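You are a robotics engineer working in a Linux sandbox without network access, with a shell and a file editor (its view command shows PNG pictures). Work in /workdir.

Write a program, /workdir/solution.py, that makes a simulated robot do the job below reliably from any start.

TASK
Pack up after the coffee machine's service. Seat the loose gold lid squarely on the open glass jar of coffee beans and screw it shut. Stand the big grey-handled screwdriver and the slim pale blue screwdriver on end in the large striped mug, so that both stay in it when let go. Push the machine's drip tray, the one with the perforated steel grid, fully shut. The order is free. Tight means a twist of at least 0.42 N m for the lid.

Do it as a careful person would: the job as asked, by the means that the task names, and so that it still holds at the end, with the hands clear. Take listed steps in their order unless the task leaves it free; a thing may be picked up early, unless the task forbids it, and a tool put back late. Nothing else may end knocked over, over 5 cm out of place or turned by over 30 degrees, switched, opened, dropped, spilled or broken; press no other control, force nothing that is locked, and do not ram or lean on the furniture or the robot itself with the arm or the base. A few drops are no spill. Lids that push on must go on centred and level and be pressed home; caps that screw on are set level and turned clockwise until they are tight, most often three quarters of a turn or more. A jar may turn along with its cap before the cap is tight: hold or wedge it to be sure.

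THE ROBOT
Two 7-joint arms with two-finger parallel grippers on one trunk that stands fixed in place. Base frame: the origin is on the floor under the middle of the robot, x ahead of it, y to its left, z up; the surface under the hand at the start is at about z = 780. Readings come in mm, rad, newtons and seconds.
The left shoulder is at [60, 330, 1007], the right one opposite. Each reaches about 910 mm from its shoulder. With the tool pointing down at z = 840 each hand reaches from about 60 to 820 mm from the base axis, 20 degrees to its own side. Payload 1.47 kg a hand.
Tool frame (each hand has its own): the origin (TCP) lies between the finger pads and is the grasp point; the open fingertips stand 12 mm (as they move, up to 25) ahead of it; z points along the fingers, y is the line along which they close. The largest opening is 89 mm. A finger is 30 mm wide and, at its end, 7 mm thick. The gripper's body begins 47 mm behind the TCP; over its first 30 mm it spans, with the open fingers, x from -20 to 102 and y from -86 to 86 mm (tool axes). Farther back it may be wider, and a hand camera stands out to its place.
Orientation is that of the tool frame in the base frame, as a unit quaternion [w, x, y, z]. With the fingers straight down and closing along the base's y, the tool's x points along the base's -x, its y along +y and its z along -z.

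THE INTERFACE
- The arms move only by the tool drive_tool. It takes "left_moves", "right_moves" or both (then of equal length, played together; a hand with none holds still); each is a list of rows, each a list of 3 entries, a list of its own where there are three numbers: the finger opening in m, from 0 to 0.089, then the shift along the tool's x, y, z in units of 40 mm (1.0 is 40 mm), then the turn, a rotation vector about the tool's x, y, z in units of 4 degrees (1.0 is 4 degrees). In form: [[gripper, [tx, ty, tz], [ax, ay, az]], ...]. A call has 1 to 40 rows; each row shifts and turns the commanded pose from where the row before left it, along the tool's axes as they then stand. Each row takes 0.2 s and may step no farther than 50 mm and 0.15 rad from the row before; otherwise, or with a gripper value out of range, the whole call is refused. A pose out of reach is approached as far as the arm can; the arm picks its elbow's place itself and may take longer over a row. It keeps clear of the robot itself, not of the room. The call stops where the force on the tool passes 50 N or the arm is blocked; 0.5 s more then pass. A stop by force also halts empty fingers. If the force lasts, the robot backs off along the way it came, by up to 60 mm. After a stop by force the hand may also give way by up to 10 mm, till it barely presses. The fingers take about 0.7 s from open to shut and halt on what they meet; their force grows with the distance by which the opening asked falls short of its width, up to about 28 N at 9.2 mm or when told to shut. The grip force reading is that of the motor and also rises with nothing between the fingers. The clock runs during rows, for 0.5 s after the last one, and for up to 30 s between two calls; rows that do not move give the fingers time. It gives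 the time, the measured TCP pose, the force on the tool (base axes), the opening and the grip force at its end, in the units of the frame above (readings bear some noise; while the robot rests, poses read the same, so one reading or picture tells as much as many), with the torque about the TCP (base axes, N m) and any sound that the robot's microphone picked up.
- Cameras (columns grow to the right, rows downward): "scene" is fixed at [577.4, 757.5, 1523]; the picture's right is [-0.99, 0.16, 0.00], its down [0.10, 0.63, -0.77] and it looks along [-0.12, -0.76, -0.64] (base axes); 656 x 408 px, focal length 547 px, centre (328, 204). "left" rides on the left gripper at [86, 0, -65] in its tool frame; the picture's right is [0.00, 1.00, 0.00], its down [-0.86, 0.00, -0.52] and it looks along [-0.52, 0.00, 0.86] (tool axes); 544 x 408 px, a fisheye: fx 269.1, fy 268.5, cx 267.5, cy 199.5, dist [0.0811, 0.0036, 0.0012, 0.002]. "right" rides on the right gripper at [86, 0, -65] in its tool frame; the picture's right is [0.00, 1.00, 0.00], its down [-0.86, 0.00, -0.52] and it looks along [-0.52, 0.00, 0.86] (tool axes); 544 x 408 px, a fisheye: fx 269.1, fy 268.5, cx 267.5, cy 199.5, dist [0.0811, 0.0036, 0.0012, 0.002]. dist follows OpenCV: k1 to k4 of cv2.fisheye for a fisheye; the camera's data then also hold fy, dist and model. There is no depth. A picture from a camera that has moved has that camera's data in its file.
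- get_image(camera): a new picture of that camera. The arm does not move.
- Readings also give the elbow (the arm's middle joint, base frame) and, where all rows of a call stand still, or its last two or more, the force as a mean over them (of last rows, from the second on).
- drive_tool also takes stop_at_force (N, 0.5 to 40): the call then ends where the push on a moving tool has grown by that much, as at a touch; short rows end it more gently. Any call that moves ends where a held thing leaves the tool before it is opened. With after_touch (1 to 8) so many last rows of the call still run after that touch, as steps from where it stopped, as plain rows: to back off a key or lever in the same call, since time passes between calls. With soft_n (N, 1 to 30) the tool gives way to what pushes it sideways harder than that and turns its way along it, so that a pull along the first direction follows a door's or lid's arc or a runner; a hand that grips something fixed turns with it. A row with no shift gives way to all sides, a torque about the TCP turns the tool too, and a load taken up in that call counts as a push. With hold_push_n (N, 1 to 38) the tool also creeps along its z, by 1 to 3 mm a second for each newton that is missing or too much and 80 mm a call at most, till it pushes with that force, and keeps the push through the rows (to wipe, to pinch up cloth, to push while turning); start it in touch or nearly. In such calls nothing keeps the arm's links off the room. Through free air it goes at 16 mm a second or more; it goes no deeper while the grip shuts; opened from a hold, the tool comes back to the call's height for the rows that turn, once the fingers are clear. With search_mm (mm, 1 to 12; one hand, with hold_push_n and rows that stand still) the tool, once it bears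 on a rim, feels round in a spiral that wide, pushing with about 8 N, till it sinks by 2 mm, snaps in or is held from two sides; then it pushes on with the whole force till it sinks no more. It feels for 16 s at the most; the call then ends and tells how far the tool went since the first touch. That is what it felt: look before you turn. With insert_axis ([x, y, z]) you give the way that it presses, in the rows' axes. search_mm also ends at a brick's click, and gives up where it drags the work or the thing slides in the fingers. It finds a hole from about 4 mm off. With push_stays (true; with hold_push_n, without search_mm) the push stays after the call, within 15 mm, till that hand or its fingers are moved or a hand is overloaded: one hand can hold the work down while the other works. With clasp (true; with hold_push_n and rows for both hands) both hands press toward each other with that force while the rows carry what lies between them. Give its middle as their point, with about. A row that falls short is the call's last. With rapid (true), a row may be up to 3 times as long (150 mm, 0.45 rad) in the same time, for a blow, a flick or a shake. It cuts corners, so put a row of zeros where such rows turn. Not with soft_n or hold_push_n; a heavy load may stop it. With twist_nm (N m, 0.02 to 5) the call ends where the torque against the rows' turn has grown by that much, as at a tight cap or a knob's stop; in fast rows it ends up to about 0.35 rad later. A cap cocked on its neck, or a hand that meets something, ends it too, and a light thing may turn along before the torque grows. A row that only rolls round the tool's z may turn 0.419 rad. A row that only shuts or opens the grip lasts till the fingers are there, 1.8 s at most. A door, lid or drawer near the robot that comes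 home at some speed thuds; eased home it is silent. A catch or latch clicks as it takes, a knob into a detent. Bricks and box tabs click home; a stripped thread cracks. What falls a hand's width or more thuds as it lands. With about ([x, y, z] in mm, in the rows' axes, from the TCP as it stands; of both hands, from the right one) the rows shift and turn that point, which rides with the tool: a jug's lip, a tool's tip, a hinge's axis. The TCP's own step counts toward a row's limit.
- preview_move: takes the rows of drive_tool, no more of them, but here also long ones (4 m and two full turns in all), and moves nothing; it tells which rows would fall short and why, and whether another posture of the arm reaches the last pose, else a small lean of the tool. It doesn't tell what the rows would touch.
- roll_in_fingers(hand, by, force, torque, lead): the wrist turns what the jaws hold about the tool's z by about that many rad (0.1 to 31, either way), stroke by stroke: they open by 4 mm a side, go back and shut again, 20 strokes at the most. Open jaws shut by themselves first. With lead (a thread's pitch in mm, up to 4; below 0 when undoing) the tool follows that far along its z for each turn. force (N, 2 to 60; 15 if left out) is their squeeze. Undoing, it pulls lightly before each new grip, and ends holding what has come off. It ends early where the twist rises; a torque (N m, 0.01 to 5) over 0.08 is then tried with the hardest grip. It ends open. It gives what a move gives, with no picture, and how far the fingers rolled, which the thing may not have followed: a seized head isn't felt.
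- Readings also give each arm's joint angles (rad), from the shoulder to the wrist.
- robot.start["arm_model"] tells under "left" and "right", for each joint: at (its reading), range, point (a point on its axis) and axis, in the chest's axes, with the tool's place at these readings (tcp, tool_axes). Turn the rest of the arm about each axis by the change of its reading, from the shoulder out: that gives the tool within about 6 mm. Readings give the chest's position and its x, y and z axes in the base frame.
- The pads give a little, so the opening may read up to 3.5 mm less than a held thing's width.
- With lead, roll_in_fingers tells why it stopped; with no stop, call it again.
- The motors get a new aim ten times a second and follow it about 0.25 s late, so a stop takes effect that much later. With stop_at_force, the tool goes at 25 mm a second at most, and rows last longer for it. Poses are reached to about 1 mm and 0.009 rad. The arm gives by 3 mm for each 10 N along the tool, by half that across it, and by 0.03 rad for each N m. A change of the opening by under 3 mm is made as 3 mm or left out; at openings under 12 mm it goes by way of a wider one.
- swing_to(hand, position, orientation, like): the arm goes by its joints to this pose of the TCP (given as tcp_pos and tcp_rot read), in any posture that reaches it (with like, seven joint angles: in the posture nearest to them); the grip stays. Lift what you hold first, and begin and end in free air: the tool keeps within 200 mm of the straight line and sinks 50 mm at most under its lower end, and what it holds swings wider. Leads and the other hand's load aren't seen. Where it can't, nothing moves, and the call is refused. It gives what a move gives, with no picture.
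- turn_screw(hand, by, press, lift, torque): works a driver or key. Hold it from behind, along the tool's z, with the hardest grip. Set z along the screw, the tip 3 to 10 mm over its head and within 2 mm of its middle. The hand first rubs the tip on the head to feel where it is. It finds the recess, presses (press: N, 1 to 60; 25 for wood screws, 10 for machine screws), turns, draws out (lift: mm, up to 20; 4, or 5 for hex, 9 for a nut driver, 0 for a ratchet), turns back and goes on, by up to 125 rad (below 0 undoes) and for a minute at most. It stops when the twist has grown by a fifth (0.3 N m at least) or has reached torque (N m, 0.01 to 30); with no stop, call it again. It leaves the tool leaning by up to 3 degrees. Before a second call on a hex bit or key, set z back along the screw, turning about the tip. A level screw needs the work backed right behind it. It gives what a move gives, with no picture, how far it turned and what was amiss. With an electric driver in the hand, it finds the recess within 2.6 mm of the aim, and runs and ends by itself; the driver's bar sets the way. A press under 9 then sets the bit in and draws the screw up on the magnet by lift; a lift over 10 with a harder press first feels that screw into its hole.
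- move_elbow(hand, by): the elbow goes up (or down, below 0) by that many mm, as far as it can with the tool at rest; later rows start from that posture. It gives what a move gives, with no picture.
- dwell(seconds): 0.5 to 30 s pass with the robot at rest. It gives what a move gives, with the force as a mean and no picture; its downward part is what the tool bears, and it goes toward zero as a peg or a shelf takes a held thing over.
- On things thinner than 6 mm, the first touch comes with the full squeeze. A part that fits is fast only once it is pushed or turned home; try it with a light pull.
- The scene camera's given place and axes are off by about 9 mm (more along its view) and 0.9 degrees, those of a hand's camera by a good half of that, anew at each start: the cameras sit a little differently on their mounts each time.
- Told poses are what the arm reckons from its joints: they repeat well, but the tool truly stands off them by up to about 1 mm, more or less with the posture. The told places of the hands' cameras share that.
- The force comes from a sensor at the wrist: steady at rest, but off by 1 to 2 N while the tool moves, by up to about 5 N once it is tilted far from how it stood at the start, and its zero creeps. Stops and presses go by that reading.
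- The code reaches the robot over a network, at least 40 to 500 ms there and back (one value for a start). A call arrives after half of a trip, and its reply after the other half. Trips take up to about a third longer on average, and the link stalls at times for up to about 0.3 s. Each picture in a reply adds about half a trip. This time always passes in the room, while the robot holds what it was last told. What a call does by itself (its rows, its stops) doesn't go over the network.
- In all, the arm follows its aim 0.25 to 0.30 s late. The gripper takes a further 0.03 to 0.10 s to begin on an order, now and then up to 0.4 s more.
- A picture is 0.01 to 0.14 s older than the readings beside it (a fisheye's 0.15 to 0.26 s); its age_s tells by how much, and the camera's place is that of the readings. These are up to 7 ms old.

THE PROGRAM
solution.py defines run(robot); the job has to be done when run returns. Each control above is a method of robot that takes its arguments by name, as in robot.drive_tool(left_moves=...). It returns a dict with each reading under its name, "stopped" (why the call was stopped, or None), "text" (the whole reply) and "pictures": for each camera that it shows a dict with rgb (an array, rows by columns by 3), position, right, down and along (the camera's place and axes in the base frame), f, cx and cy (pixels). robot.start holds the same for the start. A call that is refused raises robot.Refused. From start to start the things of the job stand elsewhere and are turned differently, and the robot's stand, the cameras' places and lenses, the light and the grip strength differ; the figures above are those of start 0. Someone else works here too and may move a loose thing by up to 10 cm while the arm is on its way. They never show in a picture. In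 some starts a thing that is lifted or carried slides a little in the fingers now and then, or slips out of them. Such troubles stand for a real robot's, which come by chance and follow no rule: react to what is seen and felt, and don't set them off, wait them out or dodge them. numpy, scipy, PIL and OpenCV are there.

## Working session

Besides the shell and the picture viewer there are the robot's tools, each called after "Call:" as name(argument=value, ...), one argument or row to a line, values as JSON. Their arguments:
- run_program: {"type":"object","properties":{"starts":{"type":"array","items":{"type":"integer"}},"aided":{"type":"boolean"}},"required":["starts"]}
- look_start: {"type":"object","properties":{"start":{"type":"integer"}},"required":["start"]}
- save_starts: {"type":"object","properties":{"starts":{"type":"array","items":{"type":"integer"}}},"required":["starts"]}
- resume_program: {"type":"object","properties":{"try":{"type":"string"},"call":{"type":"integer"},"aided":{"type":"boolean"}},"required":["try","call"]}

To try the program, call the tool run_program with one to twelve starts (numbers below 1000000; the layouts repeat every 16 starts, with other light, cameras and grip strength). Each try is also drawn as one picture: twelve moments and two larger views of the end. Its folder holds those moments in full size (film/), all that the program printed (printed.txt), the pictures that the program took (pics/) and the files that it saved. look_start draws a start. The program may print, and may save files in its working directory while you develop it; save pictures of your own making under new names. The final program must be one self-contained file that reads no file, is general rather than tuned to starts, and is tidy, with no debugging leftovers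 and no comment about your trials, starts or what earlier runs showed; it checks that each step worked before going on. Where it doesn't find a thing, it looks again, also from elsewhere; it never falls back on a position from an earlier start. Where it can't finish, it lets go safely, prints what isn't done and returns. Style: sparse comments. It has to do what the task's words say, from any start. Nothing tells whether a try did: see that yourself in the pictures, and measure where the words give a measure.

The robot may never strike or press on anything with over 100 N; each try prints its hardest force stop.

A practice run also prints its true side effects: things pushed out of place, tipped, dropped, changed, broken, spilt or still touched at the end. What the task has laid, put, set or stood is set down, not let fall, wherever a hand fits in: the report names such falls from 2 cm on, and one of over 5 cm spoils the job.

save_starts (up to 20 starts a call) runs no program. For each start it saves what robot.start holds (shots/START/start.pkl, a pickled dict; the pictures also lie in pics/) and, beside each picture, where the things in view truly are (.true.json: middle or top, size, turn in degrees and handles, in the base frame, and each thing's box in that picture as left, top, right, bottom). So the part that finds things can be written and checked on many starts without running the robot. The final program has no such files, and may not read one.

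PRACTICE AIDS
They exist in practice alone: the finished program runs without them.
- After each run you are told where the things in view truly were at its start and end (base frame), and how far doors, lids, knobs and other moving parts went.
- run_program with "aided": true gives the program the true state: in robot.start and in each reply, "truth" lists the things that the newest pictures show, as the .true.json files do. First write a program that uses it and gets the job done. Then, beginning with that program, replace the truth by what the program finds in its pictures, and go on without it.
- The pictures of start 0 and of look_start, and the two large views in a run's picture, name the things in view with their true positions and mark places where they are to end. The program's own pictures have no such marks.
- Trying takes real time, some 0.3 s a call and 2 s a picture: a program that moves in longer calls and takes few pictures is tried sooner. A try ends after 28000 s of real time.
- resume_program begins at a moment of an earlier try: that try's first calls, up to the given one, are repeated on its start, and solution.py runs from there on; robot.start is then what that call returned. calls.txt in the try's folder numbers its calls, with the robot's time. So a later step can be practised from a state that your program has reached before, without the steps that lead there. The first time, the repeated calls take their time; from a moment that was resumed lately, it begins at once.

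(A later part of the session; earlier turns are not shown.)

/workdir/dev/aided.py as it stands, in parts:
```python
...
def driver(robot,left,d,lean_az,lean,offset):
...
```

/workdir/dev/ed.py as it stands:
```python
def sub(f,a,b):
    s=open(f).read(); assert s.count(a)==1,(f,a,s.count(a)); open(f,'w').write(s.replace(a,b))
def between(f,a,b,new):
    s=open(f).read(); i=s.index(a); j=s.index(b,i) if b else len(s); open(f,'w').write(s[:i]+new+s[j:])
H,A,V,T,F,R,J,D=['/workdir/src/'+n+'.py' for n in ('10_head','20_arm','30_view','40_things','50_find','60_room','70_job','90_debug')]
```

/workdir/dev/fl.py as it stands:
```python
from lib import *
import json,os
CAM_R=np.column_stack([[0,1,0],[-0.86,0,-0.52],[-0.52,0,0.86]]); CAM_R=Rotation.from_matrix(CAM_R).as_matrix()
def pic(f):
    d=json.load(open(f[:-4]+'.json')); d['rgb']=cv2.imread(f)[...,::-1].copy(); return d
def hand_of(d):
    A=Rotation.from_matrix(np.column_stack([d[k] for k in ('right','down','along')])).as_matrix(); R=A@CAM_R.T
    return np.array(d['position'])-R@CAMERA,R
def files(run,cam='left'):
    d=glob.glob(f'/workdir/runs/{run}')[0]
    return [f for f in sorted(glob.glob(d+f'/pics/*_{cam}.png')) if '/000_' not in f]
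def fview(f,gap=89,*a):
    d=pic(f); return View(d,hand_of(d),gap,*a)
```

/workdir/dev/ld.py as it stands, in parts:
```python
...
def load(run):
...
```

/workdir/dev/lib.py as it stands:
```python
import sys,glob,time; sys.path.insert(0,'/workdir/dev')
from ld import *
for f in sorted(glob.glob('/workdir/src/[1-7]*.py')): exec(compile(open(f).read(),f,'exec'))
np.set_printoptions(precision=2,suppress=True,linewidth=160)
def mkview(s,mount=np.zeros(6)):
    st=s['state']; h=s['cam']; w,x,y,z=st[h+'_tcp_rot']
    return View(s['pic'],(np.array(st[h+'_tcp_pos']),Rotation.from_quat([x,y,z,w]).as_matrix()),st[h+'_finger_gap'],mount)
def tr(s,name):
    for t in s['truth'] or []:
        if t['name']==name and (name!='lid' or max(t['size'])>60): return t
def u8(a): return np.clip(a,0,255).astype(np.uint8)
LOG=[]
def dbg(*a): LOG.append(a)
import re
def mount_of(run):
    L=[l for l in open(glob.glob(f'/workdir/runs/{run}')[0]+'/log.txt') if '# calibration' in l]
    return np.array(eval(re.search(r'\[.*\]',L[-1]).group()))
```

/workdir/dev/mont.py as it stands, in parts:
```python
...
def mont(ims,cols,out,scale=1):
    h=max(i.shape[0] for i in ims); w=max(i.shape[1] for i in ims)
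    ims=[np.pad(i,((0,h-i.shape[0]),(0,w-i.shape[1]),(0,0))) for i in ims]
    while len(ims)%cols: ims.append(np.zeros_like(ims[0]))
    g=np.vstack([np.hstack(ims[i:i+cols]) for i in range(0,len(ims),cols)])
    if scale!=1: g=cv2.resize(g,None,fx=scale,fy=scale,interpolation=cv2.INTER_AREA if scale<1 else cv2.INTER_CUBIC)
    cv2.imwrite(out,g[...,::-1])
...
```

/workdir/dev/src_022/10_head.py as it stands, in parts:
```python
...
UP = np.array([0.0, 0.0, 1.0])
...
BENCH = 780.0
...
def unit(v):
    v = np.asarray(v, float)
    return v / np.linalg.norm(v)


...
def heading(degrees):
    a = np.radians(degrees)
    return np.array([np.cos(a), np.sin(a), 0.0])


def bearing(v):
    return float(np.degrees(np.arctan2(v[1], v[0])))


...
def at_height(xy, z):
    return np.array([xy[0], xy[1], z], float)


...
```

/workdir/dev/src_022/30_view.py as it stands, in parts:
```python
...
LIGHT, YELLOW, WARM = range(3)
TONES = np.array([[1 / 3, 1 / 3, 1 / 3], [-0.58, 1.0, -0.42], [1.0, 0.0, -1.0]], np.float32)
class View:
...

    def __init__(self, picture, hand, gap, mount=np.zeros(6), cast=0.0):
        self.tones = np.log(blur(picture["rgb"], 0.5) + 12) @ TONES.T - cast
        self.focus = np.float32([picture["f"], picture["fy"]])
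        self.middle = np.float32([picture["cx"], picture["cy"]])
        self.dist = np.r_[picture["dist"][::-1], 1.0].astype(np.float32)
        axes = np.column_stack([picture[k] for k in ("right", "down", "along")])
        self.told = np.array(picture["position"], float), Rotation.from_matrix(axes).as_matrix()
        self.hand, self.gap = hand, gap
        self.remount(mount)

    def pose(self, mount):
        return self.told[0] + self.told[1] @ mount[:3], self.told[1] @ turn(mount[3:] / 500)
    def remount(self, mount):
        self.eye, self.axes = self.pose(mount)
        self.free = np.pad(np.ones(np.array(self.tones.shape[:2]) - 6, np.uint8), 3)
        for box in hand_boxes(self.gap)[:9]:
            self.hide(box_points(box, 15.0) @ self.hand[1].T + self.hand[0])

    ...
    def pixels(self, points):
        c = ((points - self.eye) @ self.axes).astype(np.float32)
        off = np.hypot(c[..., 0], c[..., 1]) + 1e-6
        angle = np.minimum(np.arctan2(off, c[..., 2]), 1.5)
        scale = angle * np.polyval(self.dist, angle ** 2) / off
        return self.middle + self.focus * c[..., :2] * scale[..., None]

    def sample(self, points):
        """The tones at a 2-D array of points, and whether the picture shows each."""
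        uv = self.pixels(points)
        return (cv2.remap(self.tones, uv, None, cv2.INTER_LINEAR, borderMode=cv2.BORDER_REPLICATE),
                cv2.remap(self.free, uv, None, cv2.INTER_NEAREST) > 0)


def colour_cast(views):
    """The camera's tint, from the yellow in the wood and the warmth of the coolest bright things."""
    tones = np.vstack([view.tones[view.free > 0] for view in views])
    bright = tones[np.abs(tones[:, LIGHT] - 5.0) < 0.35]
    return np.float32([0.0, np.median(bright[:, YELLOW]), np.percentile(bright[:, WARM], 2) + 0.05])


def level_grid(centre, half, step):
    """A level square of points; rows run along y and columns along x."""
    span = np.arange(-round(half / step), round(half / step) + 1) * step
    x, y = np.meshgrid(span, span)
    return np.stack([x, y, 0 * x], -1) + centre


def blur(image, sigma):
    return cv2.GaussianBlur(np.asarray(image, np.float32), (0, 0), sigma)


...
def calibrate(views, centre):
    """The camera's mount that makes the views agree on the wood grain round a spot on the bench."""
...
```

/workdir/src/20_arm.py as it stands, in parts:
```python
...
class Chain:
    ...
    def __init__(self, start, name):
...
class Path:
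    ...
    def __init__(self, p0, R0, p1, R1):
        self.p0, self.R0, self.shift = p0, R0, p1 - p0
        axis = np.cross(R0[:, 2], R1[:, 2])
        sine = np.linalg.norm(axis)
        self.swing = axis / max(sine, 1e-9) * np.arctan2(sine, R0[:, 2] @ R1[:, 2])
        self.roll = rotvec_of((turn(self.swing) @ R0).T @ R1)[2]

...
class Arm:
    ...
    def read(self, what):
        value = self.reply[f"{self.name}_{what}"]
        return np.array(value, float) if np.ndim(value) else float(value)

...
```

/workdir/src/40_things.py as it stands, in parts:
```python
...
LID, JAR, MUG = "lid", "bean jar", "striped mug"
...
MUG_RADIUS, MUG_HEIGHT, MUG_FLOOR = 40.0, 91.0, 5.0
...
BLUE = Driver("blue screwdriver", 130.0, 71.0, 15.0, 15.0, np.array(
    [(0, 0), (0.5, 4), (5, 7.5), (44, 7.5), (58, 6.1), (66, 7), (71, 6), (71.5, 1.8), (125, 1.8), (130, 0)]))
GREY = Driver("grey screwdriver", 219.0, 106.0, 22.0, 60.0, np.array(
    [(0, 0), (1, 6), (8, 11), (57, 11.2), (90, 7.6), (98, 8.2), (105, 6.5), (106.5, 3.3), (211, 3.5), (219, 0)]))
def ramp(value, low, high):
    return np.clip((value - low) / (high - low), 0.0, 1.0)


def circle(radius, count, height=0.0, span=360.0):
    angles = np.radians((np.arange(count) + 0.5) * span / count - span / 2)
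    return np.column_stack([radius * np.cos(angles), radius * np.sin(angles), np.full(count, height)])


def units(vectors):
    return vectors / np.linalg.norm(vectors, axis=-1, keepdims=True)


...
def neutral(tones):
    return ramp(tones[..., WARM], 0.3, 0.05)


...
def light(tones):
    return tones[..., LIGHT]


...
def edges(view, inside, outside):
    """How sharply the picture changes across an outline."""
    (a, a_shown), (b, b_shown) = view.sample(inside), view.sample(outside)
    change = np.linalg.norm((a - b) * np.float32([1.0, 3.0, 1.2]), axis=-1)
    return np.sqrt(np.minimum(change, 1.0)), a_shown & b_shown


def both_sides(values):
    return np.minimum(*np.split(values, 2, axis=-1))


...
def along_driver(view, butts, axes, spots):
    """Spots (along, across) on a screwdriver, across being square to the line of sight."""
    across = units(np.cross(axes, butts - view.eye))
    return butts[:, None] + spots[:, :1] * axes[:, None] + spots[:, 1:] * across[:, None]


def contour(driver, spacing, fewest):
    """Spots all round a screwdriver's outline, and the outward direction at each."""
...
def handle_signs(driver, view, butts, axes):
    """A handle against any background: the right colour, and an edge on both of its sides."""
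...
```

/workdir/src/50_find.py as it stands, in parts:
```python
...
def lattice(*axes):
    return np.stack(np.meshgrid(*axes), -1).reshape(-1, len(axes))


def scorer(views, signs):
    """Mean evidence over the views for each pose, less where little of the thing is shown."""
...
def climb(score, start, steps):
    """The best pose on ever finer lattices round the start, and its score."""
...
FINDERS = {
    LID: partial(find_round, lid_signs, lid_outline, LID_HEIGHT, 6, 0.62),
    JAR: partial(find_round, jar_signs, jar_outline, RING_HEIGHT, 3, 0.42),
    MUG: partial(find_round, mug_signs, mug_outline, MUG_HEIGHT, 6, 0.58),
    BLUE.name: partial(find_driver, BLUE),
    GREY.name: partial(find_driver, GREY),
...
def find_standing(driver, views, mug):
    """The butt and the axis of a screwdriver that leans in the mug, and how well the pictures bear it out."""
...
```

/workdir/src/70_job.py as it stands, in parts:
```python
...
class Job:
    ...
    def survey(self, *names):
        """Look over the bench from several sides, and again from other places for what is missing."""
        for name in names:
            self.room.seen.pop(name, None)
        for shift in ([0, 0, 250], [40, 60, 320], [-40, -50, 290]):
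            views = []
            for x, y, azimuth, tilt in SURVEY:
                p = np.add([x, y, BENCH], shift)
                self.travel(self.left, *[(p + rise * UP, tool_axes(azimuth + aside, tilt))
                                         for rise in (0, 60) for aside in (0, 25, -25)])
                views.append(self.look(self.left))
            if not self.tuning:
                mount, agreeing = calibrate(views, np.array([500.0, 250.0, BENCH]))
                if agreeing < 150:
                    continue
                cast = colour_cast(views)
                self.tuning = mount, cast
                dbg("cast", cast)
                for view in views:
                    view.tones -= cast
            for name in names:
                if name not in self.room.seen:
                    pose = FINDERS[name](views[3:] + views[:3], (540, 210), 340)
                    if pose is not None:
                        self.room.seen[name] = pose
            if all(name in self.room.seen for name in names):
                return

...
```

Call:
save_starts(
  starts=[7040,7041,7042,7043,7044,7045,7046,7047,7048,7049,7050,7051,7052,7053,7054,7055,7056,7057,7058,7059],
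)

```text
shots/7040: start.pkl, pics/000_scene.true.json, pics/000_right.true.json, pics/000_left.true.json
shots/7041: start.pkl, pics/000_scene.true.json, pics/000_right.true.json, pics/000_left.true.json
shots/7042: start.pkl, pics/000_scene.true.json, pics/000_right.true.json, pics/000_left.true.json
shots/7043: start.pkl, pics/000_scene.true.json, pics/000_right.true.json, pics/000_left.true.json
shots/7044: start.pkl, pics/000_scene.true.json, pics/000_right.true.json, pics/000_left.true.json
shots/7045: start.pkl, pics/000_scene.true.json, pics/000_right.true.json, pics/000_left.true.json
shots/7046: start.pkl, pics/000_scene.true.json, pics/000_right.true.json, pics/000_left.true.json
shots/7047: start.pkl, pics/000_scene.true.json, pics/000_right.true.json, pics/000_left.true.json
shots/7048: start.pkl, pics/000_scene.true.json, pics/000_right.true.json, pics/000_left.true.json
shots/7049: start.pkl, pics/000_scene.true.json, pics/000_right.true.json, pics/000_left.true.json
shots/7050: start.pkl, pics/000_scene.true.json, pics/000_right.true.json, pics/000_left.true.json
shots/7051: start.pkl, pics/000_scene.true.json, pics/000_right.true.json, pics/000_left.true.json
shots/7052: start.pkl, pics/000_scene.true.json, pics/000_right.true.json, pics/000_left.true.json
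shots/7053: start.pkl, pics/000_scene.true.json, pics/000_right.true.json, pics/000_left.true.json
shots/7054: start.pkl, pics/000_scene.true.json, pics/000_right.true.json, pics/000_left.true.json
shots/7055: start.pkl, pics/000_scene.true.json, pics/000_right.true.json, pics/000_left.true.json
shots/7056: start.pkl, pics/000_scene.true.json, pics/000_right.true.json, pics/000_left.true.json
shots/7057: start.pkl, pics/000_scene.true.json, pics/000_right.true.json, pics/000_left.true.json
shots/7058: start.pkl, pics/000_scene.true.json, pics/000_right.true.json, pics/000_left.true.json
shots/7059: start.pkl, pics/000_scene.true.json, pics/000_right.true.json, pics/000_left.true.json
```

Call:
save_starts(
  starts=[7060,7061,7062,7063,7064,7065,7066,7067,7068,7069,7070,7071,7072,7073,7074,7075,7076,7077,7078,7079],
)

```text
shots/7060: start.pkl, pics/000_scene.true.json, pics/000_right.true.json, pics/000_left.true.json
shots/7061: start.pkl, pics/000_scene.true.json, pics/000_right.true.json, pics/000_left.true.json
shots/7062: start.pkl, pics/000_scene.true.json, pics/000_right.true.json, pics/000_left.true.json
shots/7063: start.pkl, pics/000_scene.true.json, pics/000_right.true.json, pics/000_left.true.json
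shots/7064: start.pkl, pics/000_scene.true.json, pics/000_right.true.json, pics/000_left.true.json
shots/7065: start.pkl, pics/000_scene.true.json, pics/000_right.true.json, pics/000_left.true.json
shots/7066: start.pkl, pics/000_scene.true.json, pics/000_right.true.json, pics/000_left.true.json
shots/7067: start.pkl, pics/000_scene.true.json, pics/000_right.true.json, pics/000_left.true.json
shots/7068: start.pkl, pics/000_scene.true.json, pics/000_right.true.json, pics/000_left.true.json
shots/7069: start.pkl, pics/000_scene.true.json, pics/000_right.true.json, pics/000_left.true.json
shots/7070: start.pkl, pics/000_scene.true.json, pics/000_right.true.json, pics/000_left.true.json
shots/7071: start.pkl, pics/000_scene.true.json, pics/000_right.true.json, pics/000_left.true.json
shots/7072: start.pkl, pics/000_scene.true.json, pics/000_right.true.json, pics/000_left.true.json
shots/7073: start.pkl, pics/000_scene.true.json, pics/000_right.true.json, pics/000_left.true.json
shots/7074: start.pkl, pics/000_scene.true.json, pics/000_right.true.json, pics/000_left.true.json
shots/7075: start.pkl, pics/000_scene.true.json, pics/000_right.true.json, pics/000_left.true.json
shots/7076: start.pkl, pics/000_scene.true.json, pics/000_right.true.json, pics/000_left.true.json
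shots/7077: start.pkl, pics/000_scene.true.json, pics/000_right.true.json, pics/000_left.true.json
shots/7078: start.pkl, pics/000_scene.true.json, pics/000_right.true.json, pics/000_left.true.json
shots/7079: start.pkl, pics/000_scene.true.json, pics/000_right.true.json, pics/000_left.true.json
```

Call:
save_starts(
  starts=[7080,7081,7082,7083,7084,7085,7086,7087,7088,7089,7090,7091,7092,7093,7094,7095,7096,7097,7098,7099],
)

```text
shots/7080: start.pkl, pics/000_scene.true.json, pics/000_right.true.json, pics/000_left.true.json
shots/7081: start.pkl, pics/000_scene.true.json, pics/000_right.true.json, pics/000_left.true.json
shots/7082: start.pkl, pics/000_scene.true.json, pics/000_right.true.json, pics/000_left.true.json
shots/7083: start.pkl, pics/000_scene.true.json, pics/000_right.true.json, pics/000_left.true.json
shots/7084: start.pkl, pics/000_scene.true.json, pics/000_right.true.json, pics/000_left.true.json
shots/7085: start.pkl, pics/000_scene.true.json, pics/000_right.true.json, pics/000_left.true.json
shots/7086: start.pkl, pics/000_scene.true.json, pics/000_right.true.json, pics/000_left.true.json
shots/7087: start.pkl, pics/000_scene.true.json, pics/000_right.true.json, pics/000_left.true.json
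shots/7088: start.pkl, pics/000_scene.true.json, pics/000_right.true.json, pics/000_left.true.json
shots/7089: start.pkl, pics/000_scene.true.json, pics/000_right.true.json, pics/000_left.true.json
shots/7090: start.pkl, pics/000_scene.true.json, pics/000_right.true.json, pics/000_left.true.json
shots/7091: start.pkl, pics/000_scene.true.json, pics/000_right.true.json, pics/000_left.true.json
shots/7092: start.pkl, pics/000_scene.true.json, pics/000_right.true.json, pics/000_left.true.json
shots/7093: start.pkl, pics/000_scene.true.json, pics/000_right.true.json, pics/000_left.true.json
shots/7094: start.pkl, pics/000_scene.true.json, pics/000_right.true.json, pics/000_left.true.json
shots/7095: start.pkl, pics/000_scene.true.json, pics/000_right.true.json, pics/000_left.true.json
shots/7096: start.pkl, pics/000_scene.true.json, pics/000_right.true.json, pics/000_left.true.json
shots/7097: start.pkl, pics/000_scene.true.json, pics/000_right.true.json, pics/000_left.true.json
shots/7098: start.pkl, pics/000_scene.true.json, pics/000_right.true.json, pics/000_left.true.json
shots/7099: start.pkl, pics/000_scene.true.json, pics/000_right.true.json, pics/000_left.true.json
```

```bash
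cd /workdir/dev && cat > t_tail.py <<'E'
import glob,cv2,numpy as np,pickle
rows=[]
for d in sorted(glob.glob('/workdir/shots/*'))+sorted(glob.glob('/workdir/runs/02[056]*'))+sorted(glob.glob('/workdir/runs/01[69]*')):
    r=[d.split('/')[-1]]
    for cam in ('left','right','scene'):
        im=cv2.imread(d+f'/pics/000_{cam}.png')[...,::-1].astype(np.float32)
        g=im.mean(2); L=np.log(im+12)
        b=g>np.percentile(g,60)
        hp=g-cv2.GaussianBlur(g,(0,0),1.0); mp=cv2.GaussianBlur(g,(0,0),1.0)-cv2.GaussianBlur(g,(0,0),3.0)
        e=np.abs(mp)>np.percentile(np.abs(mp),95)
        r.append([np.log(np.percentile(g,90)+12),np.log(np.percentile(g,99.5)+12),np.median((L[...,0]-L[...,2])[b]),np.median((L[...,1]-.58*L[...,0]-.42*L[...,2])[b]),np.sqrt((hp[e]**2).mean()/(mp[e]**2).mean()),np.median(np.abs(hp))])
    rows.append(r)
pickle.dump(rows,open('tail.pkl','wb'))
N=[r[0].split('start')[-1] for r in rows]
for c,cam in enumerate(('left','right','scene')):
    A=np.array([r[1+c] for r in rows])
    for k,n in enumerate(('p90','p99.5','warm','yellow','sharp','noise')):
        if cam=='scene' and k>1: continue
        o=np.argsort(A[:,k]); f=lambda I:' '.join(f'{N[i]}:{A[i,k]:.2f}' for i in I)
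        print(cam,n,f(o[:7]),'| med %.2f |'%np.median(A[:,k]),f(o[-4:]))
print(len(rows))
E
python3 t_tail.py
```

```text
left p90 5212:4.55 7031:5.06 7048:5.06 413:5.06 7041:5.11 7035:5.12 6000:5.12 | med 5.27 | 411:5.47 7018:5.47 7030:5.47 7015:5.51
left p99.5 5212:4.88 7031:5.29 7048:5.31 413:5.36 12:5.40 5110:5.42 7035:5.42 | med 5.55 | 7095:5.59 209:5.59 303:5.59 5263:5.59
left warm 5059:0.20 7028:0.22 7083:0.23 7070:0.24 7027:0.25 5127:0.25 7078:0.25 | med 0.39 | 6048:0.55 6064:0.56 305:0.58 5025:0.78
left yellow 7064:-0.03 419:-0.03 5212:-0.03 300:-0.03 5025:-0.03 420:-0.03 6000:-0.02 | med 0.00 | 7013:0.02 7049:0.02 7012:0.02 7050:0.04
left sharp 1:0.33 7004:0.33 7082:0.33 306:0.34 6:0.34 10:0.35 7061:0.35 | med 0.50 | 7074:0.69 5008:0.70 7009:0.71 418:0.71
left noise 7082:0.76 1:0.76 5212:0.82 7072:0.83 3:0.85 7056:0.85 414:0.86 | med 1.42 | 7017:2.14 7001:2.17 7015:2.24 7042:2.29
right p90 6048:4.94 6224:4.97 7052:4.98 2:5.02 6096:5.02 11:5.03 7037:5.04 | med 5.22 | 7036:5.41 7092:5.43 7023:5.44 5127:5.46
right p99.5 6224:5.26 7052:5.26 6048:5.26 2:5.27 7006:5.29 6096:5.29 7037:5.31 | med 5.49 | 7036:5.59 7028:5.59 7092:5.59 5127:5.59
right warm 222:0.00 5059:0.03 7032:0.04 0:0.04 7092:0.05 7067:0.06 7043:0.07 | med 0.21 | 10:0.36 7057:0.38 7021:0.44 6000:0.49
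right yellow 413:-0.04 6000:-0.04 7035:-0.03 7021:-0.03 6160:-0.03 6032:-0.03 7057:-0.03 | med -0.00 | 7054:0.03 7071:0.03 5059:0.04 222:0.04
right sharp 418:0.35 2:0.35 3:0.35 7045:0.36 7005:0.36 6304:0.36 7042:0.36 | med 0.52 | 7032:0.71 414:0.71 7057:0.72 7069:0.74
right noise 6256:0.64 7089:0.65 6224:0.65 7045:0.69 7006:0.71 7079:0.72 7037:0.72 | med 1.19 | 7:1.77 7019:1.78 7032:1.81 7046:2.00
scene p90 7029:5.00 7056:5.06 7098:5.08 5025:5.09 7019:5.11 301:5.12 6272:5.12 | med 5.36 | 7002:5.55 303:5.56 7034:5.58 6176:5.58
scene p99.5 7029:5.35 7098:5.41 7056:5.41 12:5.43 7019:5.45 6160:5.45 6272:5.46 | med 5.58 | 210:5.59 5246:5.59 303:5.59 210:5.59
178
```

```bash
cd /workdir/dev && cat > e32.py <<'E'
from ed import *
sub(V,'''    def __init__(self, picture, hand, gap, mount=np.zeros(6), cast=0.0):
        self.tones = np.log(blur(picture["rgb"], 0.5) + 12) @ TONES.T - cast
''','''    def __init__(self, picture, hand, gap, mount=np.zeros(6), gain=1.0, cast=0.0):
        self.rgb = blur(picture["rgb"], 0.5)
''')
sub(V,'''        self.remount(mount)

    def pose(self, mount):''','''        self.develop(gain, cast)
        self.remount(mount)

    def develop(self, gain, cast=0.0):
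        self.tones = np.log(gain * self.rgb + 12) @ TONES.T - cast

    def pose(self, mount):''')
between(V,"def colour_cast(views):","def level_grid",'''def balance(views):
    """The gain that brightens a dim camera, and its tint: the wood's yellow, the coolest bright things' warmth."""
    gain = max(1.0, 100.0 / float(np.median(np.vstack([view.rgb[view.free > 0] for view in views]).mean(axis=1))))
    for view in views:
        view.develop(gain)
    tones = np.vstack([view.tones[view.free > 0] for view in views])
    bright = tones[np.abs(tones[:, LIGHT] - 5.0) < 0.35]
    cast = np.float32([0.0, np.median(bright[:, YELLOW]), np.percentile(bright[:, WARM], 2) + 0.05])
    for view in views:
        view.develop(gain, cast)
    return gain, cast


''')
sub(J,'''                cast = colour_cast(views)
                self.tuning = mount, cast
                dbg("cast", cast)
                for view in views:
                    view.tones -= cast
''','''                self.tuning = mount, *balance(views)
                dbg("cast", *self.tuning[1:])
''')
E
python3 e32.py && cat > t_st.py <<'E'
from fl import *
import sys
def tune(r,mod=None):
    F=files(r); V=[fview(f) for f in F[:5]]
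    m,n=calibrate(V,np.array([500.,250,BENCH])); g,c=balance(V)
    return F,V,(m,g,c)
if __name__=='__main__':
  for r,sets in (('026_start5212',[[134,139,141,143],[204,206,208,211]]),('026_start5161',[[155,157,160,163]])):
    F,V,T=tune(r); print(r,T)
    LOG.clear()
    for n in FINDERS: FINDERS[n](V[3:]+V[:3],(540,210),340)
    for l in LOG: print('  ',*l)
    for ks in sets:
        W=[fview(f'/workdir/runs/{r}/pics/{k:03d}_left.png',89,*T) for k in ks]
        mug=FINDERS[MUG](W,(600,0),130)
        for d in (BLUE,GREY):
            for S in (W[:2],W):
                b,a,s=find_standing(d,S,mug)
                per=[float(scorer([w],lambda v,p:handle_signs(d,v,b[None],a[None]))(np.zeros((1,1)))[0]) for w in W]
                print('  ',ks,d.name,len(S),round(s,2),(b+a*d.length/2).round(),np.round(per,2))
E
python3 t_st.py
```

```text
026_start5212 (array([-3.67,  4.99, -2.76,  0.43,  0.61,  0.26]), 1.9372624462076822, array([ 0.  , -0.02, -0.  ], dtype=float32))
   round lid_signs [383.1  171.54 795.  ] 0.9540971120198568
   round jar_signs [445.05 346.32 884.  ] 0.7650425486320996
   round mug_signs [599.64  -1.38 871.  ] 0.8689694071924964
   blue screwdriver [622.32 133.28 787.5    8.2 ] 0.9012211459847334 [0.57, 0.58]
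   grey screwdriver [687.1  164.12 791.     2.04] 0.8478598577734662 [0.22, 0.4]
   [134, 139, 141, 143] blue screwdriver 2 0.65 [613.   2. 839.] [0.69 0.6  0.69 0.64]
   [134, 139, 141, 143] blue screwdriver 4 0.67 [613.   3. 840.] [0.7  0.57 0.71 0.68]
   [134, 139, 141, 143] grey screwdriver 2 0.41 [607.  21. 893.] [0.15 0.67 0.22 0.17]
   [134, 139, 141, 143] grey screwdriver 4 0.33 [570. -13. 889.] [0.6  0.2  0.   0.53]
   [204, 206, 208, 211] blue screwdriver 2 0.64 [618.  -4. 842.] [0.54 0.74 0.73 0.33]
   [204, 206, 208, 211] blue screwdriver 4 0.61 [619.  -1. 842.] [0.58 0.64 0.69 0.53]
   [204, 206, 208, 211] grey screwdriver 2 0.64 [620.  22. 872.] [0.53 0.76 0.64 0.69]
   [204, 206, 208, 211] grey screwdriver 4 0.66 [625.  23. 874.] [0.51 0.75 0.65 0.74]
026_start5161 (array([-9.02,  0.87,  4.6 ,  0.3 ,  4.48,  0.49]), 1.0, array([0.  , 0.01, 0.02], dtype=float32))
   round lid_signs [378.66 172.44 795.  ] 0.9948477745056152
   round jar_signs [406.95 327.45 884.  ] 0.8386230998569064
   round mug_signs [600.    -2.46 871.  ] 0.8509725952148437
   blue screwdriver [621.78 132.86 787.5    8.32] 0.9048303459875069 [0.56, 0.59]
   grey screwdriver [688.12 164.   791.     2.12] 0.8356488314186274 [0.21, 0.52]
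   [155, 157, 160, 163] blue screwdriver 2 0.72 [612.  -1. 840.] [0.69 0.76 0.78 0.35]
   [155, 157, 160, 163] blue screwdriver 4 0.65 [612.  -1. 840.] [0.7  0.74 0.78 0.39]
   [155, 157, 160, 163] grey screwdriver 2 0.46 [611.  29. 875.] [0.27 0.64 0.31 0.28]
   [155, 157, 160, 163] grey screwdriver 4 0.38 [609.  29. 875.] [0.25 0.63 0.34 0.31]
```

```bash
cd /workdir/dev && cat > t_tone.py <<'E'
from t_st import *
import pickle
out=[]
for run in sorted(glob.glob('/workdir/runs/02[0356]*')+glob.glob('/workdir/runs/019*')):
    r=run.split('/')[-1]
    F,V,T=tune(r)
    mug=FINDERS[MUG](V[3:]+V[:3],(540,210),340)
    sh=np.round((mug[:2]-[600,0])/50)*50
    rec=dict(r=r,T=T,mug=mug,sh=sh)
    for d,b,h in ((GREY,(688.5,165,791),2),(BLUE,(622.5,134,787.5),8)):
        b=np.array(b)+np.r_[sh,0]; ax=heading(h); L=[]
        spots,normals=contour(d,5.0,2); hd=spots[:,0]<d.neck+1
        for v in V[2:4]:
            core=along_driver(v,b[None],ax[None],spots[hd]*[1,.5]); t,s=v.sample(core)
            L.append(np.median(t[0],axis=0))
        rec[d.name]=np.array(L)
    out.append(rec)
pickle.dump(out,open('tone.pkl','wb'))
for n in (GREY.name,BLUE.name):
    A=np.array([o[n] for o in out])
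    for k in range(3): print(n,k,[np.percentile(A[:,j,k],[0,5,25,50,75,95,100]).round(3).tolist() for j in (1,)])
print([(o['r'][-5:],round(float(o['T'][2][1]),3),round(float(o[GREY.name][1,1]),3)) for o in sorted(out,key=lambda o:o[GREY.name][1,1])[:6]])
F,V,T=tune('026_start5161')
W=[fview(f'/workdir/runs/026_start5161/pics/{k:03d}_left.png',89,*T) for k in [155,157,160,163]]
mug=FINDERS[MUG](W,(600,0),130); b,a,s=find_standing(GREY,W,mug)
spots,normals=contour(GREY,5.0,2); hd=spots[:,0]<GREY.neck
for v in W:
    t,s=v.sample(along_driver(v,b[None],a[None],(spots-2*normals)[hd]*[1,.4]))
    e,sh=edges(v,*(along_driver(v,b[None],a[None],(spots+d*normals)[hd]) for d in (-2,2)))
    print(np.percentile(t[0],[20,50,80],axis=0).T.round(3).tolist(),both_sides(e).mean().round(2), np.linalg.norm(np.cross(a,unit(b-v.eye))).round(2))
E
python3 t_tone.py
```

```text
grey screwdriver 0 [[4.643, 4.735, 4.838, 4.937, 5.018, 5.064, 5.077]]
grey screwdriver 1 [[0.028, 0.036, 0.039, 0.045, 0.051, 0.058, 0.064]]
grey screwdriver 2 [[-0.082, -0.077, -0.07, -0.065, -0.057, -0.049, -0.046]]
blue screwdriver 0 [[5.095, 5.136, 5.23, 5.251, 5.306, 5.434, 5.47]]
blue screwdriver 1 [[0.001, 0.009, 0.012, 0.018, 0.023, 0.029, 0.035]]
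blue screwdriver 2 [[-0.195, -0.188, -0.175, -0.164, -0.158, -0.145, -0.14]]
[('t5008', 0.021, 0.028), ('rt416', 0.006, 0.034), ('rt417', 0.01, 0.036), ('tart3', 0.012, 0.036), ('t5110', 0.007, 0.037), ('t5076', -0.017, 0.037)]
[[3.728, 4.124, 4.404], [0.027, 0.034, 0.048], [-0.014, 0.071, 0.161]] 0.35 0.87
[[4.528, 4.714, 4.795], [0.034, 0.04, 0.053], [-0.092, -0.056, -0.025]] 0.63 0.34
[[4.014, 4.329, 4.544], [0.02, 0.027, 0.043], [-0.067, -0.005, 0.088]] 0.37 0.57
[[3.522, 4.031, 4.283], [0.027, 0.043, 0.05], [-0.01, 0.065, 0.154]] 0.36 0.96
```

```bash
cd /workdir/dev && cat > t_ov.py <<'E'
from t_st import *
F,V,T=tune('026_start5161')
W=[fview(f'/workdir/runs/026_start5161/pics/{k:03d}_left.png',89,*T) for k in [155,157,160,163]]
mug=FINDERS[MUG](W,(600,0),130); print(mug); b,a,s=find_standing(GREY,W,mug)
spots,normals=contour(GREY,3.0,2); ims=[]
for v in W:
    im=cv2.resize(u8(v.rgb),None,fx=2,fy=2,interpolation=cv2.INTER_CUBIC)
    P=v.pixels(along_driver(v,b[None],a[None],spots))[0]*2+.5
    for p in P: cv2.circle(im,tuple(int(x) for x in p),0,(255,0,255),-1)
    c=P.mean(0).astype(int); ims.append(np.pad(im,((200,200),(200,200),(0,0)))[c[1]+50:c[1]+350,c[0]+50:c[0]+350])
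    b1,a1,s1=find_standing(GREY,[v],mug); print((b1+a1*109.5).round(),round(s1,2))
mont(ims,4,'z.png')
print(LOG[-5])
E
python3 t_ov.py
```

```text
[597.45  -1.32 871.  ]
[581.  25. 890.] 0.72
[614.  25. 887.] 0.7
[583.  20. 884.] 0.6
[571.  10. 891.] 0.68
('standing', 'grey screwdriver', array([-12.02, -28.18,  10.5 ,  28.09]), 0.381389399847159, array([608.87,  29.06, 874.5 ]))
```

View /workdir/dev/z.png

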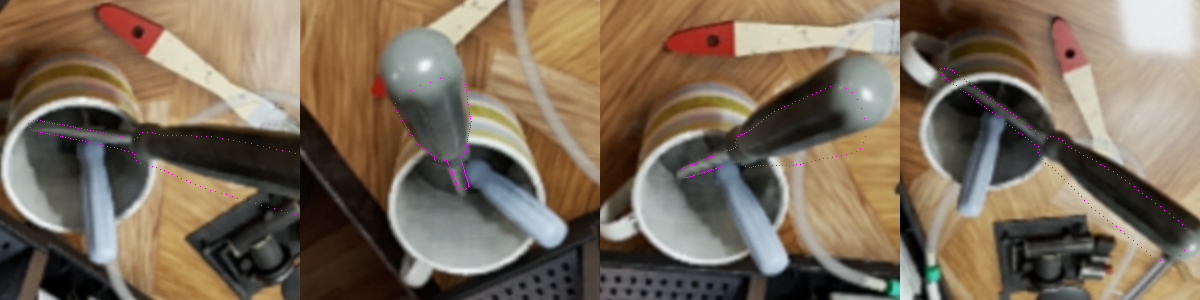

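```bash
cd /workdir/dev && cat > mk_st.py <<'E'
from t_st import *
import pickle
out=[]
for run in sorted(glob.glob('/workdir/runs/02[03456]*')+glob.glob('/workdir/runs/019*')):
    r=run.split('/')[-1]
    F,V,T=tune(r)
    if os.path.exists(run+'/shots.pkl'):
        S=load(r); I=[s['file'] for s in S if s['tag'].endswith('inspect_mug')]
        groups=[]; idx=[i for i,s in enumerate(S) if s['tag'].endswith('inspect_mug')]
        for i in idx:
            if groups and groups[-1][-1]==i-1: groups[-1].append(i)
            else: groups.append([i])
        sets=[[S[i]['file'] for i in g[:2]] for g in groups]
    elif '5161' in r: sets=[None,[f'{run}/pics/{k:03d}_left.png' for k in (155,157)]]
    elif '5212' in r: sets=[[f'{run}/pics/{k:03d}_left.png' for k in ks] for ks in ((134,139),(204,206))]
    else: sets=[None,F[-2:]]
    for k,fs in enumerate(sets):
        if fs is None: continue
        W=[fview(f,89,*T) for f in fs]
        mug=FINDERS[MUG](W,(580,0),130)
        if mug is not None: out.append((r,k==len(sets)-1,fs,T,mug))
pickle.dump(out,open('st.pkl','wb')); print(len(out))
E
python3 mk_st.py && cat > t_st2.py <<'E'
from t_st import *
import pickle
def find2(driver, views, mug):
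    floor = at_height(mug, BENCH + MUG_FLOOR)
    rise = 0.8 * (driver.length - driver.neck / 2)
    def place(poses):
        tips = floor + np.pad(poses[:, :2], ((0, 0), (0, 1)))
        axes = units(tips - floor - rise * UP - np.pad(poses[:, 2:], ((0, 0), (0, 1))))
        return tips - driver.length * axes, axes
    span=np.arange(-81,82,3.0)
    poses=lattice(*[np.arange(-32,33,8.)]*2,span,span)
    rim=poses[:,:2]+(poses[:,2:]-poses[:,:2])*(MUG_HEIGHT-MUG_FLOOR)/rise
    poses=poses[(np.hypot(*poses[:,:2].T)<36)&(np.abs(np.hypot(*rim.T)-29)<8)&(np.sum(poses[:,:2]*units(rim+1e-3),1)<5)]
    score = scorer(views, lambda view, poses: handle_signs(driver, view, *place(poses)))
    pose, value = max((climb(score, pose, [3, 3, 1.5, 1.5]) for pose in poses[np.argsort(-score(poses))[:4]]),
                      key=lambda fit: fit[1])
    butt, axis = (part[0] for part in place(pose[None]))
    return butt, axis, value, len(poses)
R={}
for r,both,fs,T,mug in pickle.load(open('st.pkl','rb')):
    W=[fview(f,89,*T) for f in fs]
    for d in (BLUE,GREY):
        t=time.process_time(); a=find_standing(d,W,mug)[2]; t1=time.process_time(); b,n=find2(d,W,mug)[2:]; t2=time.process_time()
        R.setdefault((d.name,both or d is BLUE),[]).append((a,b,t1-t,t2-t1,n))
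for k,v in R.items():
    v=np.array(v); print(k,len(v),v[:,2:].mean(0))
    for j in (0,1): s=np.sort(v[:,j]); print('   ',s[:6],np.median(s).round(2),s[-4:])
E
python3 t_st2.py
```

```text
63
('blue screwdriver', True) 63 [    0.75     0.54 10016.  ]
    [0.53 0.55 0.6  0.61 0.61 0.62] 0.71 [0.83 0.83 0.85 0.86]
    [0.53 0.55 0.6  0.61 0.61 0.62] 0.71 [0.83 0.83 0.85 0.86]
('grey screwdriver', False) 24 [    1.05     1.55 30952.  ]
    [0.32 0.33 0.35 0.36 0.36 0.36] 0.39 [0.46 0.48 0.48 0.48]
    [0.33 0.33 0.34 0.34 0.35 0.35] 0.37 [0.41 0.41 0.42 0.42]
('grey screwdriver', True) 39 [    1.02     1.51 30952.  ]
    [0.46 0.6  0.61 0.62 0.64 0.64] 0.66 [0.72 0.74 0.74 0.77]
    [0.46 0.61 0.61 0.62 0.64 0.64] 0.66 [0.72 0.74 0.75 0.77]
```

```bash
cd /workdir/dev && cat > t_ov2.py <<'E'
from t_st import *
F,V,T=tune('026_start5161')
W=[fview(f'/workdir/runs/026_start5161/pics/{k:03d}_left.png',89,*T) for k in [155,157,160,163]]
mug=FINDERS[MUG](W,(600,0),130); b,a,s=find_standing(GREY,W,mug)
def place(P):
    tips=P[:,:3]; axes=units(tips-np.column_stack([P[:,3:],np.full(len(P),915.)])); return tips-219*axes,axes
rng=np.random.default_rng(0)
for S in ([0,1,2,3],[0,1],[1,2],[2,3],[0,3]):
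    sc=scorer([W[i] for i in S],lambda v,P:handle_signs(GREY,v,*place(P)))
    tip=b+219*a; h=b+a*(915-b[2])/a[2]
    P=np.r_[tip,h[:2]]+rng.normal(size=(20000,5))*[8,8,8,7,7]
    x,v=max((climb(sc,p,[2,2,2,1,1]) for p in P[np.argsort(-sc(P))[:3]]),key=lambda f:f[1])
    bb,aa=place(x[None]); print(S,x.round(1),round(v,2),(bb+aa*109.5).round(),np.degrees(np.arccos(-aa[0,2])).round())
E
python3 t_ov2.py
```

```text
[0, 1, 2, 3] [582.6 -36.4 800.3 619.9  58.6] 0.39 [[609.  31. 882.]] 42.0
[0, 1] [587.1 -27.7 793.  619.2  55. ] 0.47 [[610.  32. 882.]] 36.0
[1, 2] [583.5 -43.6 812.9 618.5  53.5] 0.55 [[610.  30. 890.]] 45.0
[2, 3] [586.5 -32.2 791.6 612.6  50.2] 0.36 [[605.  28. 881.]] 35.0
[0, 3] [588.1 -29.5 788.8 614.4  51.9] 0.3 [[607.  29. 879.]] 34.0
```

```bash
cd /workdir/dev && cat > t_ov3.py <<'E'
from t_st import *
for r,k0,mug in (('026_start5161',155,(600,0)),('026_start5212',204,(600,0))):
    F,V,T=tune(r); o=[]
    times=[l.split()[1] for l in open(f'/workdir/runs/{r}/calls.txt') if 'get_image' in l]
    for f,t in list(zip(F,times[2:])):
        k=int(f.split('/')[-1][:3])
        if k<k0: continue
        v=fview(f,89,*T)
        def place(P):
            a=np.radians(P[:,0]); b=a+np.radians(P[:,2]); u=np.column_stack([np.cos(a),np.sin(a),0*a]); w=np.column_stack([np.cos(b),np.sin(b),0*a])
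            tips=np.array([*mug,785.])-32*w; axes=units(tips-np.array([*mug,871.])-P[:,1:2]*u); return tips-219*axes,axes
        P=lattice(np.arange(0,180,1.),[30,31.5,33,34.5],[-15,-5,5,15]); s=scorer([v],lambda v,P:handle_signs(GREY,v,*place(P)))(P)
        if s.max()>0.45: o.append(f'{k}@{t}:{P[s.argmax(),0]:.0f}({s.max():.2f})')
    print(r,*o)
E
python3 t_ov3.py
```

```text
026_start5161 157@248.5:75(0.63) 166@271.0:131(0.53) 177@303.1:113(0.53) 195@354.4:77(0.63)
026_start5212 204@405.2:40(0.51) 206@409.1:46(0.71) 208@414.2:44(0.68) 211@425.0:45(0.75) 218@441.6:46(0.60) 225@480.5:47(0.68) 229@489.3:52(0.56) 231@491.8:35(0.52) 233@496.0:79(0.55) 240@534.8:41(0.67) 242@537.3:43(0.73)
```

```bash
cd /workdir/dev && cat > t_ov4.py <<'E'
from t_st import *
F,V,T=tune('026_start5161'); print(LOG[0])
W=[fview(f'/workdir/runs/026_start5161/pics/{k:03d}_left.png',89,*T) for k in [155,157,160,163,168,179]]
a=-(np.sin(np.radians(37))*heading(76)+np.cos(np.radians(37))*UP); b=np.array([608,32,872.])-109.5*a
spots,normals=contour(GREY,3.0,2); ims=[]
for v in W:
    im=cv2.resize(u8(v.rgb),None,fx=2,fy=2,interpolation=cv2.INTER_CUBIC)
    P=v.pixels(along_driver(v,b[None],a[None],spots))[0]*2+.5
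    for p in np.vstack([P,v.pixels(circle(40,60,871)+[600,0,0])*2+.5]): cv2.circle(im,tuple(int(x) for x in p),1,(255,0,255),-1)
    c=((P.min(0)+P.max(0))/2).astype(int); ims.append(np.pad(im,((200,200),(200,200),(0,0)))[c[1]+60:c[1]+340,c[0]:c[0]+400])
mont(ims,3,'z.png')
E
python3 t_ov4.py
```

```text
('calibration', array([-9.02,  0.87,  4.6 ,  0.3 ,  4.48,  0.49]), np.float64(0.5363077229403643), 1302)
```

View /workdir/dev/z.png

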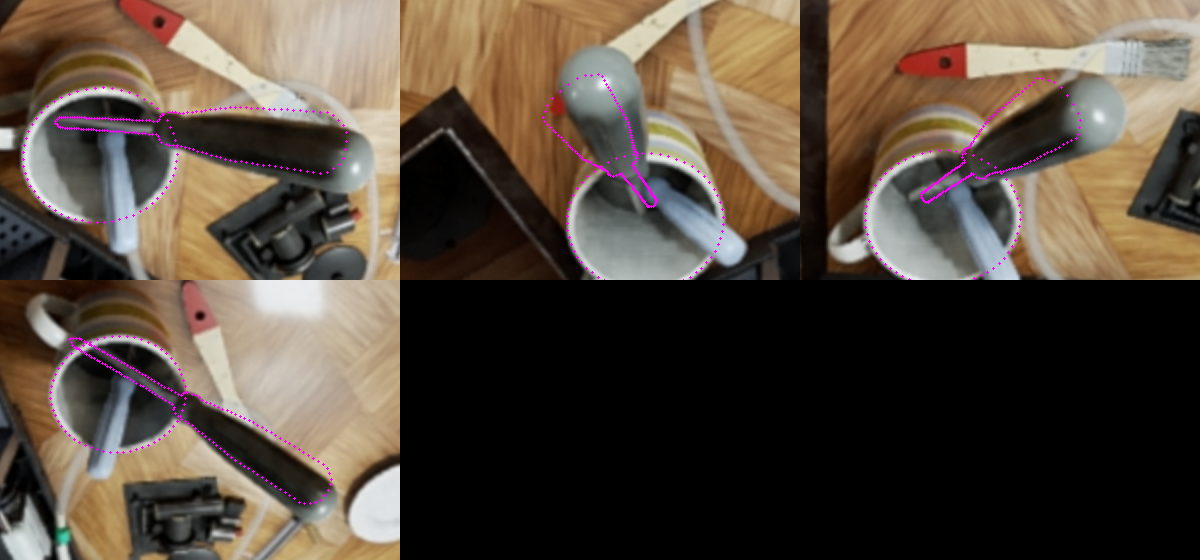

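```bash
cd /workdir/dev && cat > t_ov5.py <<'E'
from t_st import *
F,V,T=tune('026_start5161')
W=[fview(f'/workdir/runs/026_start5161/pics/{k:03d}_left.png',89,*T) for k in [155,157,160,163]]
a=-(np.sin(np.radians(37))*heading(76)+np.cos(np.radians(37))*UP); b=np.array([608,32,872.])-109.5*a
spots,normals=contour(GREY,3.0,2)
marks={'ball':[(340,160),(598-400,85),(1088-800,112),(313,497-280)],'neck':[(160,129),(626-400,168),(980-800,165),(182,405-280)]}
for n,M in marks.items():
    uv=[]
    for v,m in zip(W,M):
        P=v.pixels(along_driver(v,b[None],a[None],spots))[0]*2+.5; c=((P.min(0)+P.max(0))/2).astype(int)
        uv.append((np.array([m[0]+c[0]-200,m[1]+c[1]+60-200])-.5)/2)
    def res(x):
        return np.concatenate([v.pixels(x[None])[0].astype(float)-u for v,u in zip(W,uv)])
    f=least_squares(res,np.array([620,60,930.]),diff_step=1e-3); print(n,f.x,f.fun); marks[n]=f.x
d=marks['ball']-marks['neck']; print(np.linalg.norm(d),bearing(d),np.degrees(np.arccos(unit(d)[2])),marks['neck']-113*unit(d))
ax=-unit(d); bb=marks['ball']-10*ax
for v in W: print(scorer([v],lambda v,p:handle_signs(GREY,v,bb[None],ax[None]))(np.zeros((1,1))))
E
python3 t_ov5.py
```

```text
ball [631.7   90.82 953.33] [-0.07 -0.26  0.07 -0.68 -0.73  0.49  0.12  0.78]
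neck [610.36  35.45 876.37] [ 2.16  0.43  1.2  -1.04 -3.17  0.72 -0.43 -0.18]
97.18216487303242 68.92565232405308 37.632390435921145 [585.55 -28.93 786.88]
[0.11]
[0.61]
[0.22]
[0.23]
```

```bash
cd /workdir/dev && cat >> t_ov5.py <<'E'
ims=[]
spots,normals=contour(GREY,5.0,2); hd=spots[:,0]<GREY.neck
for v in [W[0],W[2],W[3]]:
    im=cv2.resize(u8(v.rgb*1.3),None,fx=3,fy=3,interpolation=cv2.INTER_CUBIC)
    for dd,col in ((-2,(255,0,255)),(2,(0,255,255))):
        P=v.pixels(along_driver(v,bb[None],ax[None],(spots+dd*normals)[hd]))[0]*3+1
        for p in P: cv2.circle(im,tuple(int(x) for x in p),1,col,-1)
    c=((P.min(0)+P.max(0))/2).astype(int); ims.append(np.pad(im,((200,200),(200,200),(0,0)))[c[1]+60:c[1]+340,c[0]:c[0]+400])
mont(ims,3,'z.png')
E
python3 t_ov5.py >/dev/null
```

```text
(no output)
```

View /workdir/dev/z.png

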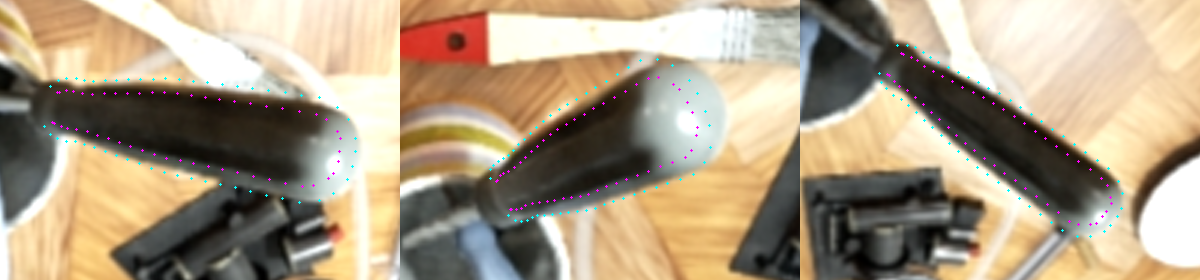

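```bash
cd /workdir/dev && cat >> t_ov5.py <<'E'
for v in W:
    t,s=v.sample(along_driver(v,bb[None],ax[None],(spots-2*normals)[hd]*[1,.4]))
    e,sh=edges(v,*(along_driver(v,bb[None],ax[None],(spots+d*normals)[hd]) for d in (-2,2)))
    print('T',np.percentile(t[0].astype(float),[20,50,80],axis=0).T.round(2).tolist(),both_sides(e).mean().round(2))
E
python3 t_ov5.py | grep ^T; cat > t_st3.py <<'E'
from t_st import *
import pickle
exec(open('t_st2.py').read().split('R={}')[0].split('import pickle')[1])
def mk(col):
    def hs(driver, view, butts, axes):
        spots, normals = contour(driver, 5.0, 2)
        spots, normals = spots[spots[:, 0] < driver.neck], normals[spots[:, 0] < driver.neck]
        inside, outside = (along_driver(view, butts, axes, spots + d * normals) for d in (-2.0, 2.0))
        tones = view.sample(along_driver(view, butts, axes, (spots - 2 * normals) * [1, 0.4]))[0]
        sharp, shown = edges(view, inside, outside)
        sideways = np.linalg.norm(np.cross(axes, units(butts - view.eye)), axis=1, keepdims=True)
        return both_sides(sharp * col(tones)) * ramp(sideways, 0.0, 0.3), both_sides(shown)
    return hs
VAR=dict(A=lambda t:ramp(t[...,WARM],0.5,0.25)*ramp(t[...,YELLOW],-0.01,0.02)*ramp(light(t),2.7,3.1),
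 B=lambda t:np.maximum(neutral(t),ramp(light(t),4.0,3.6))*ramp(t[...,YELLOW],-0.015,0.015)*ramp(light(t),2.7,3.1))
R={}
for r,both,fs,T,mug in pickle.load(open('st.pkl','rb')):
    W=[fview(f,89,*T) for f in fs]
    for n,c in VAR.items():
        handle_signs=mk(c)
        R.setdefault((n,both),[]).append(find2(GREY,W,mug)[2])
for k,v in sorted(R.items()):
    s=np.sort(v); print(k,s[:5],np.median(s).round(2),s[-4:])
E
python3 t_st3.py
```

```text
T [[3.63, 3.77, 3.92], [0.01, 0.03, 0.03], [0.09, 0.18, 0.29]] 0.78
T [[4.58, 4.68, 5.16], [0.04, 0.04, 0.05], [-0.08, -0.07, -0.04]] 0.61
T [[3.77, 4.09, 5.0], [0.01, 0.02, 0.03], [-0.04, 0.08, 0.24]] 0.73
T [[3.5, 3.73, 4.26], [0.01, 0.02, 0.04], [0.05, 0.16, 0.26]] 0.87
('A', False) [0.33 0.34 0.35 0.37 0.37] 0.4 [0.46 0.46 0.48 0.49]
('A', True) [0.61 0.61 0.61 0.62 0.64] 0.67 [0.73 0.75 0.76 0.78]
('B', False) [0.33 0.34 0.36 0.38 0.38] 0.4 [0.45 0.47 0.49 0.5 ]
('B', True) [0.6  0.61 0.61 0.62 0.64] 0.67 [0.72 0.75 0.75 0.77]
```

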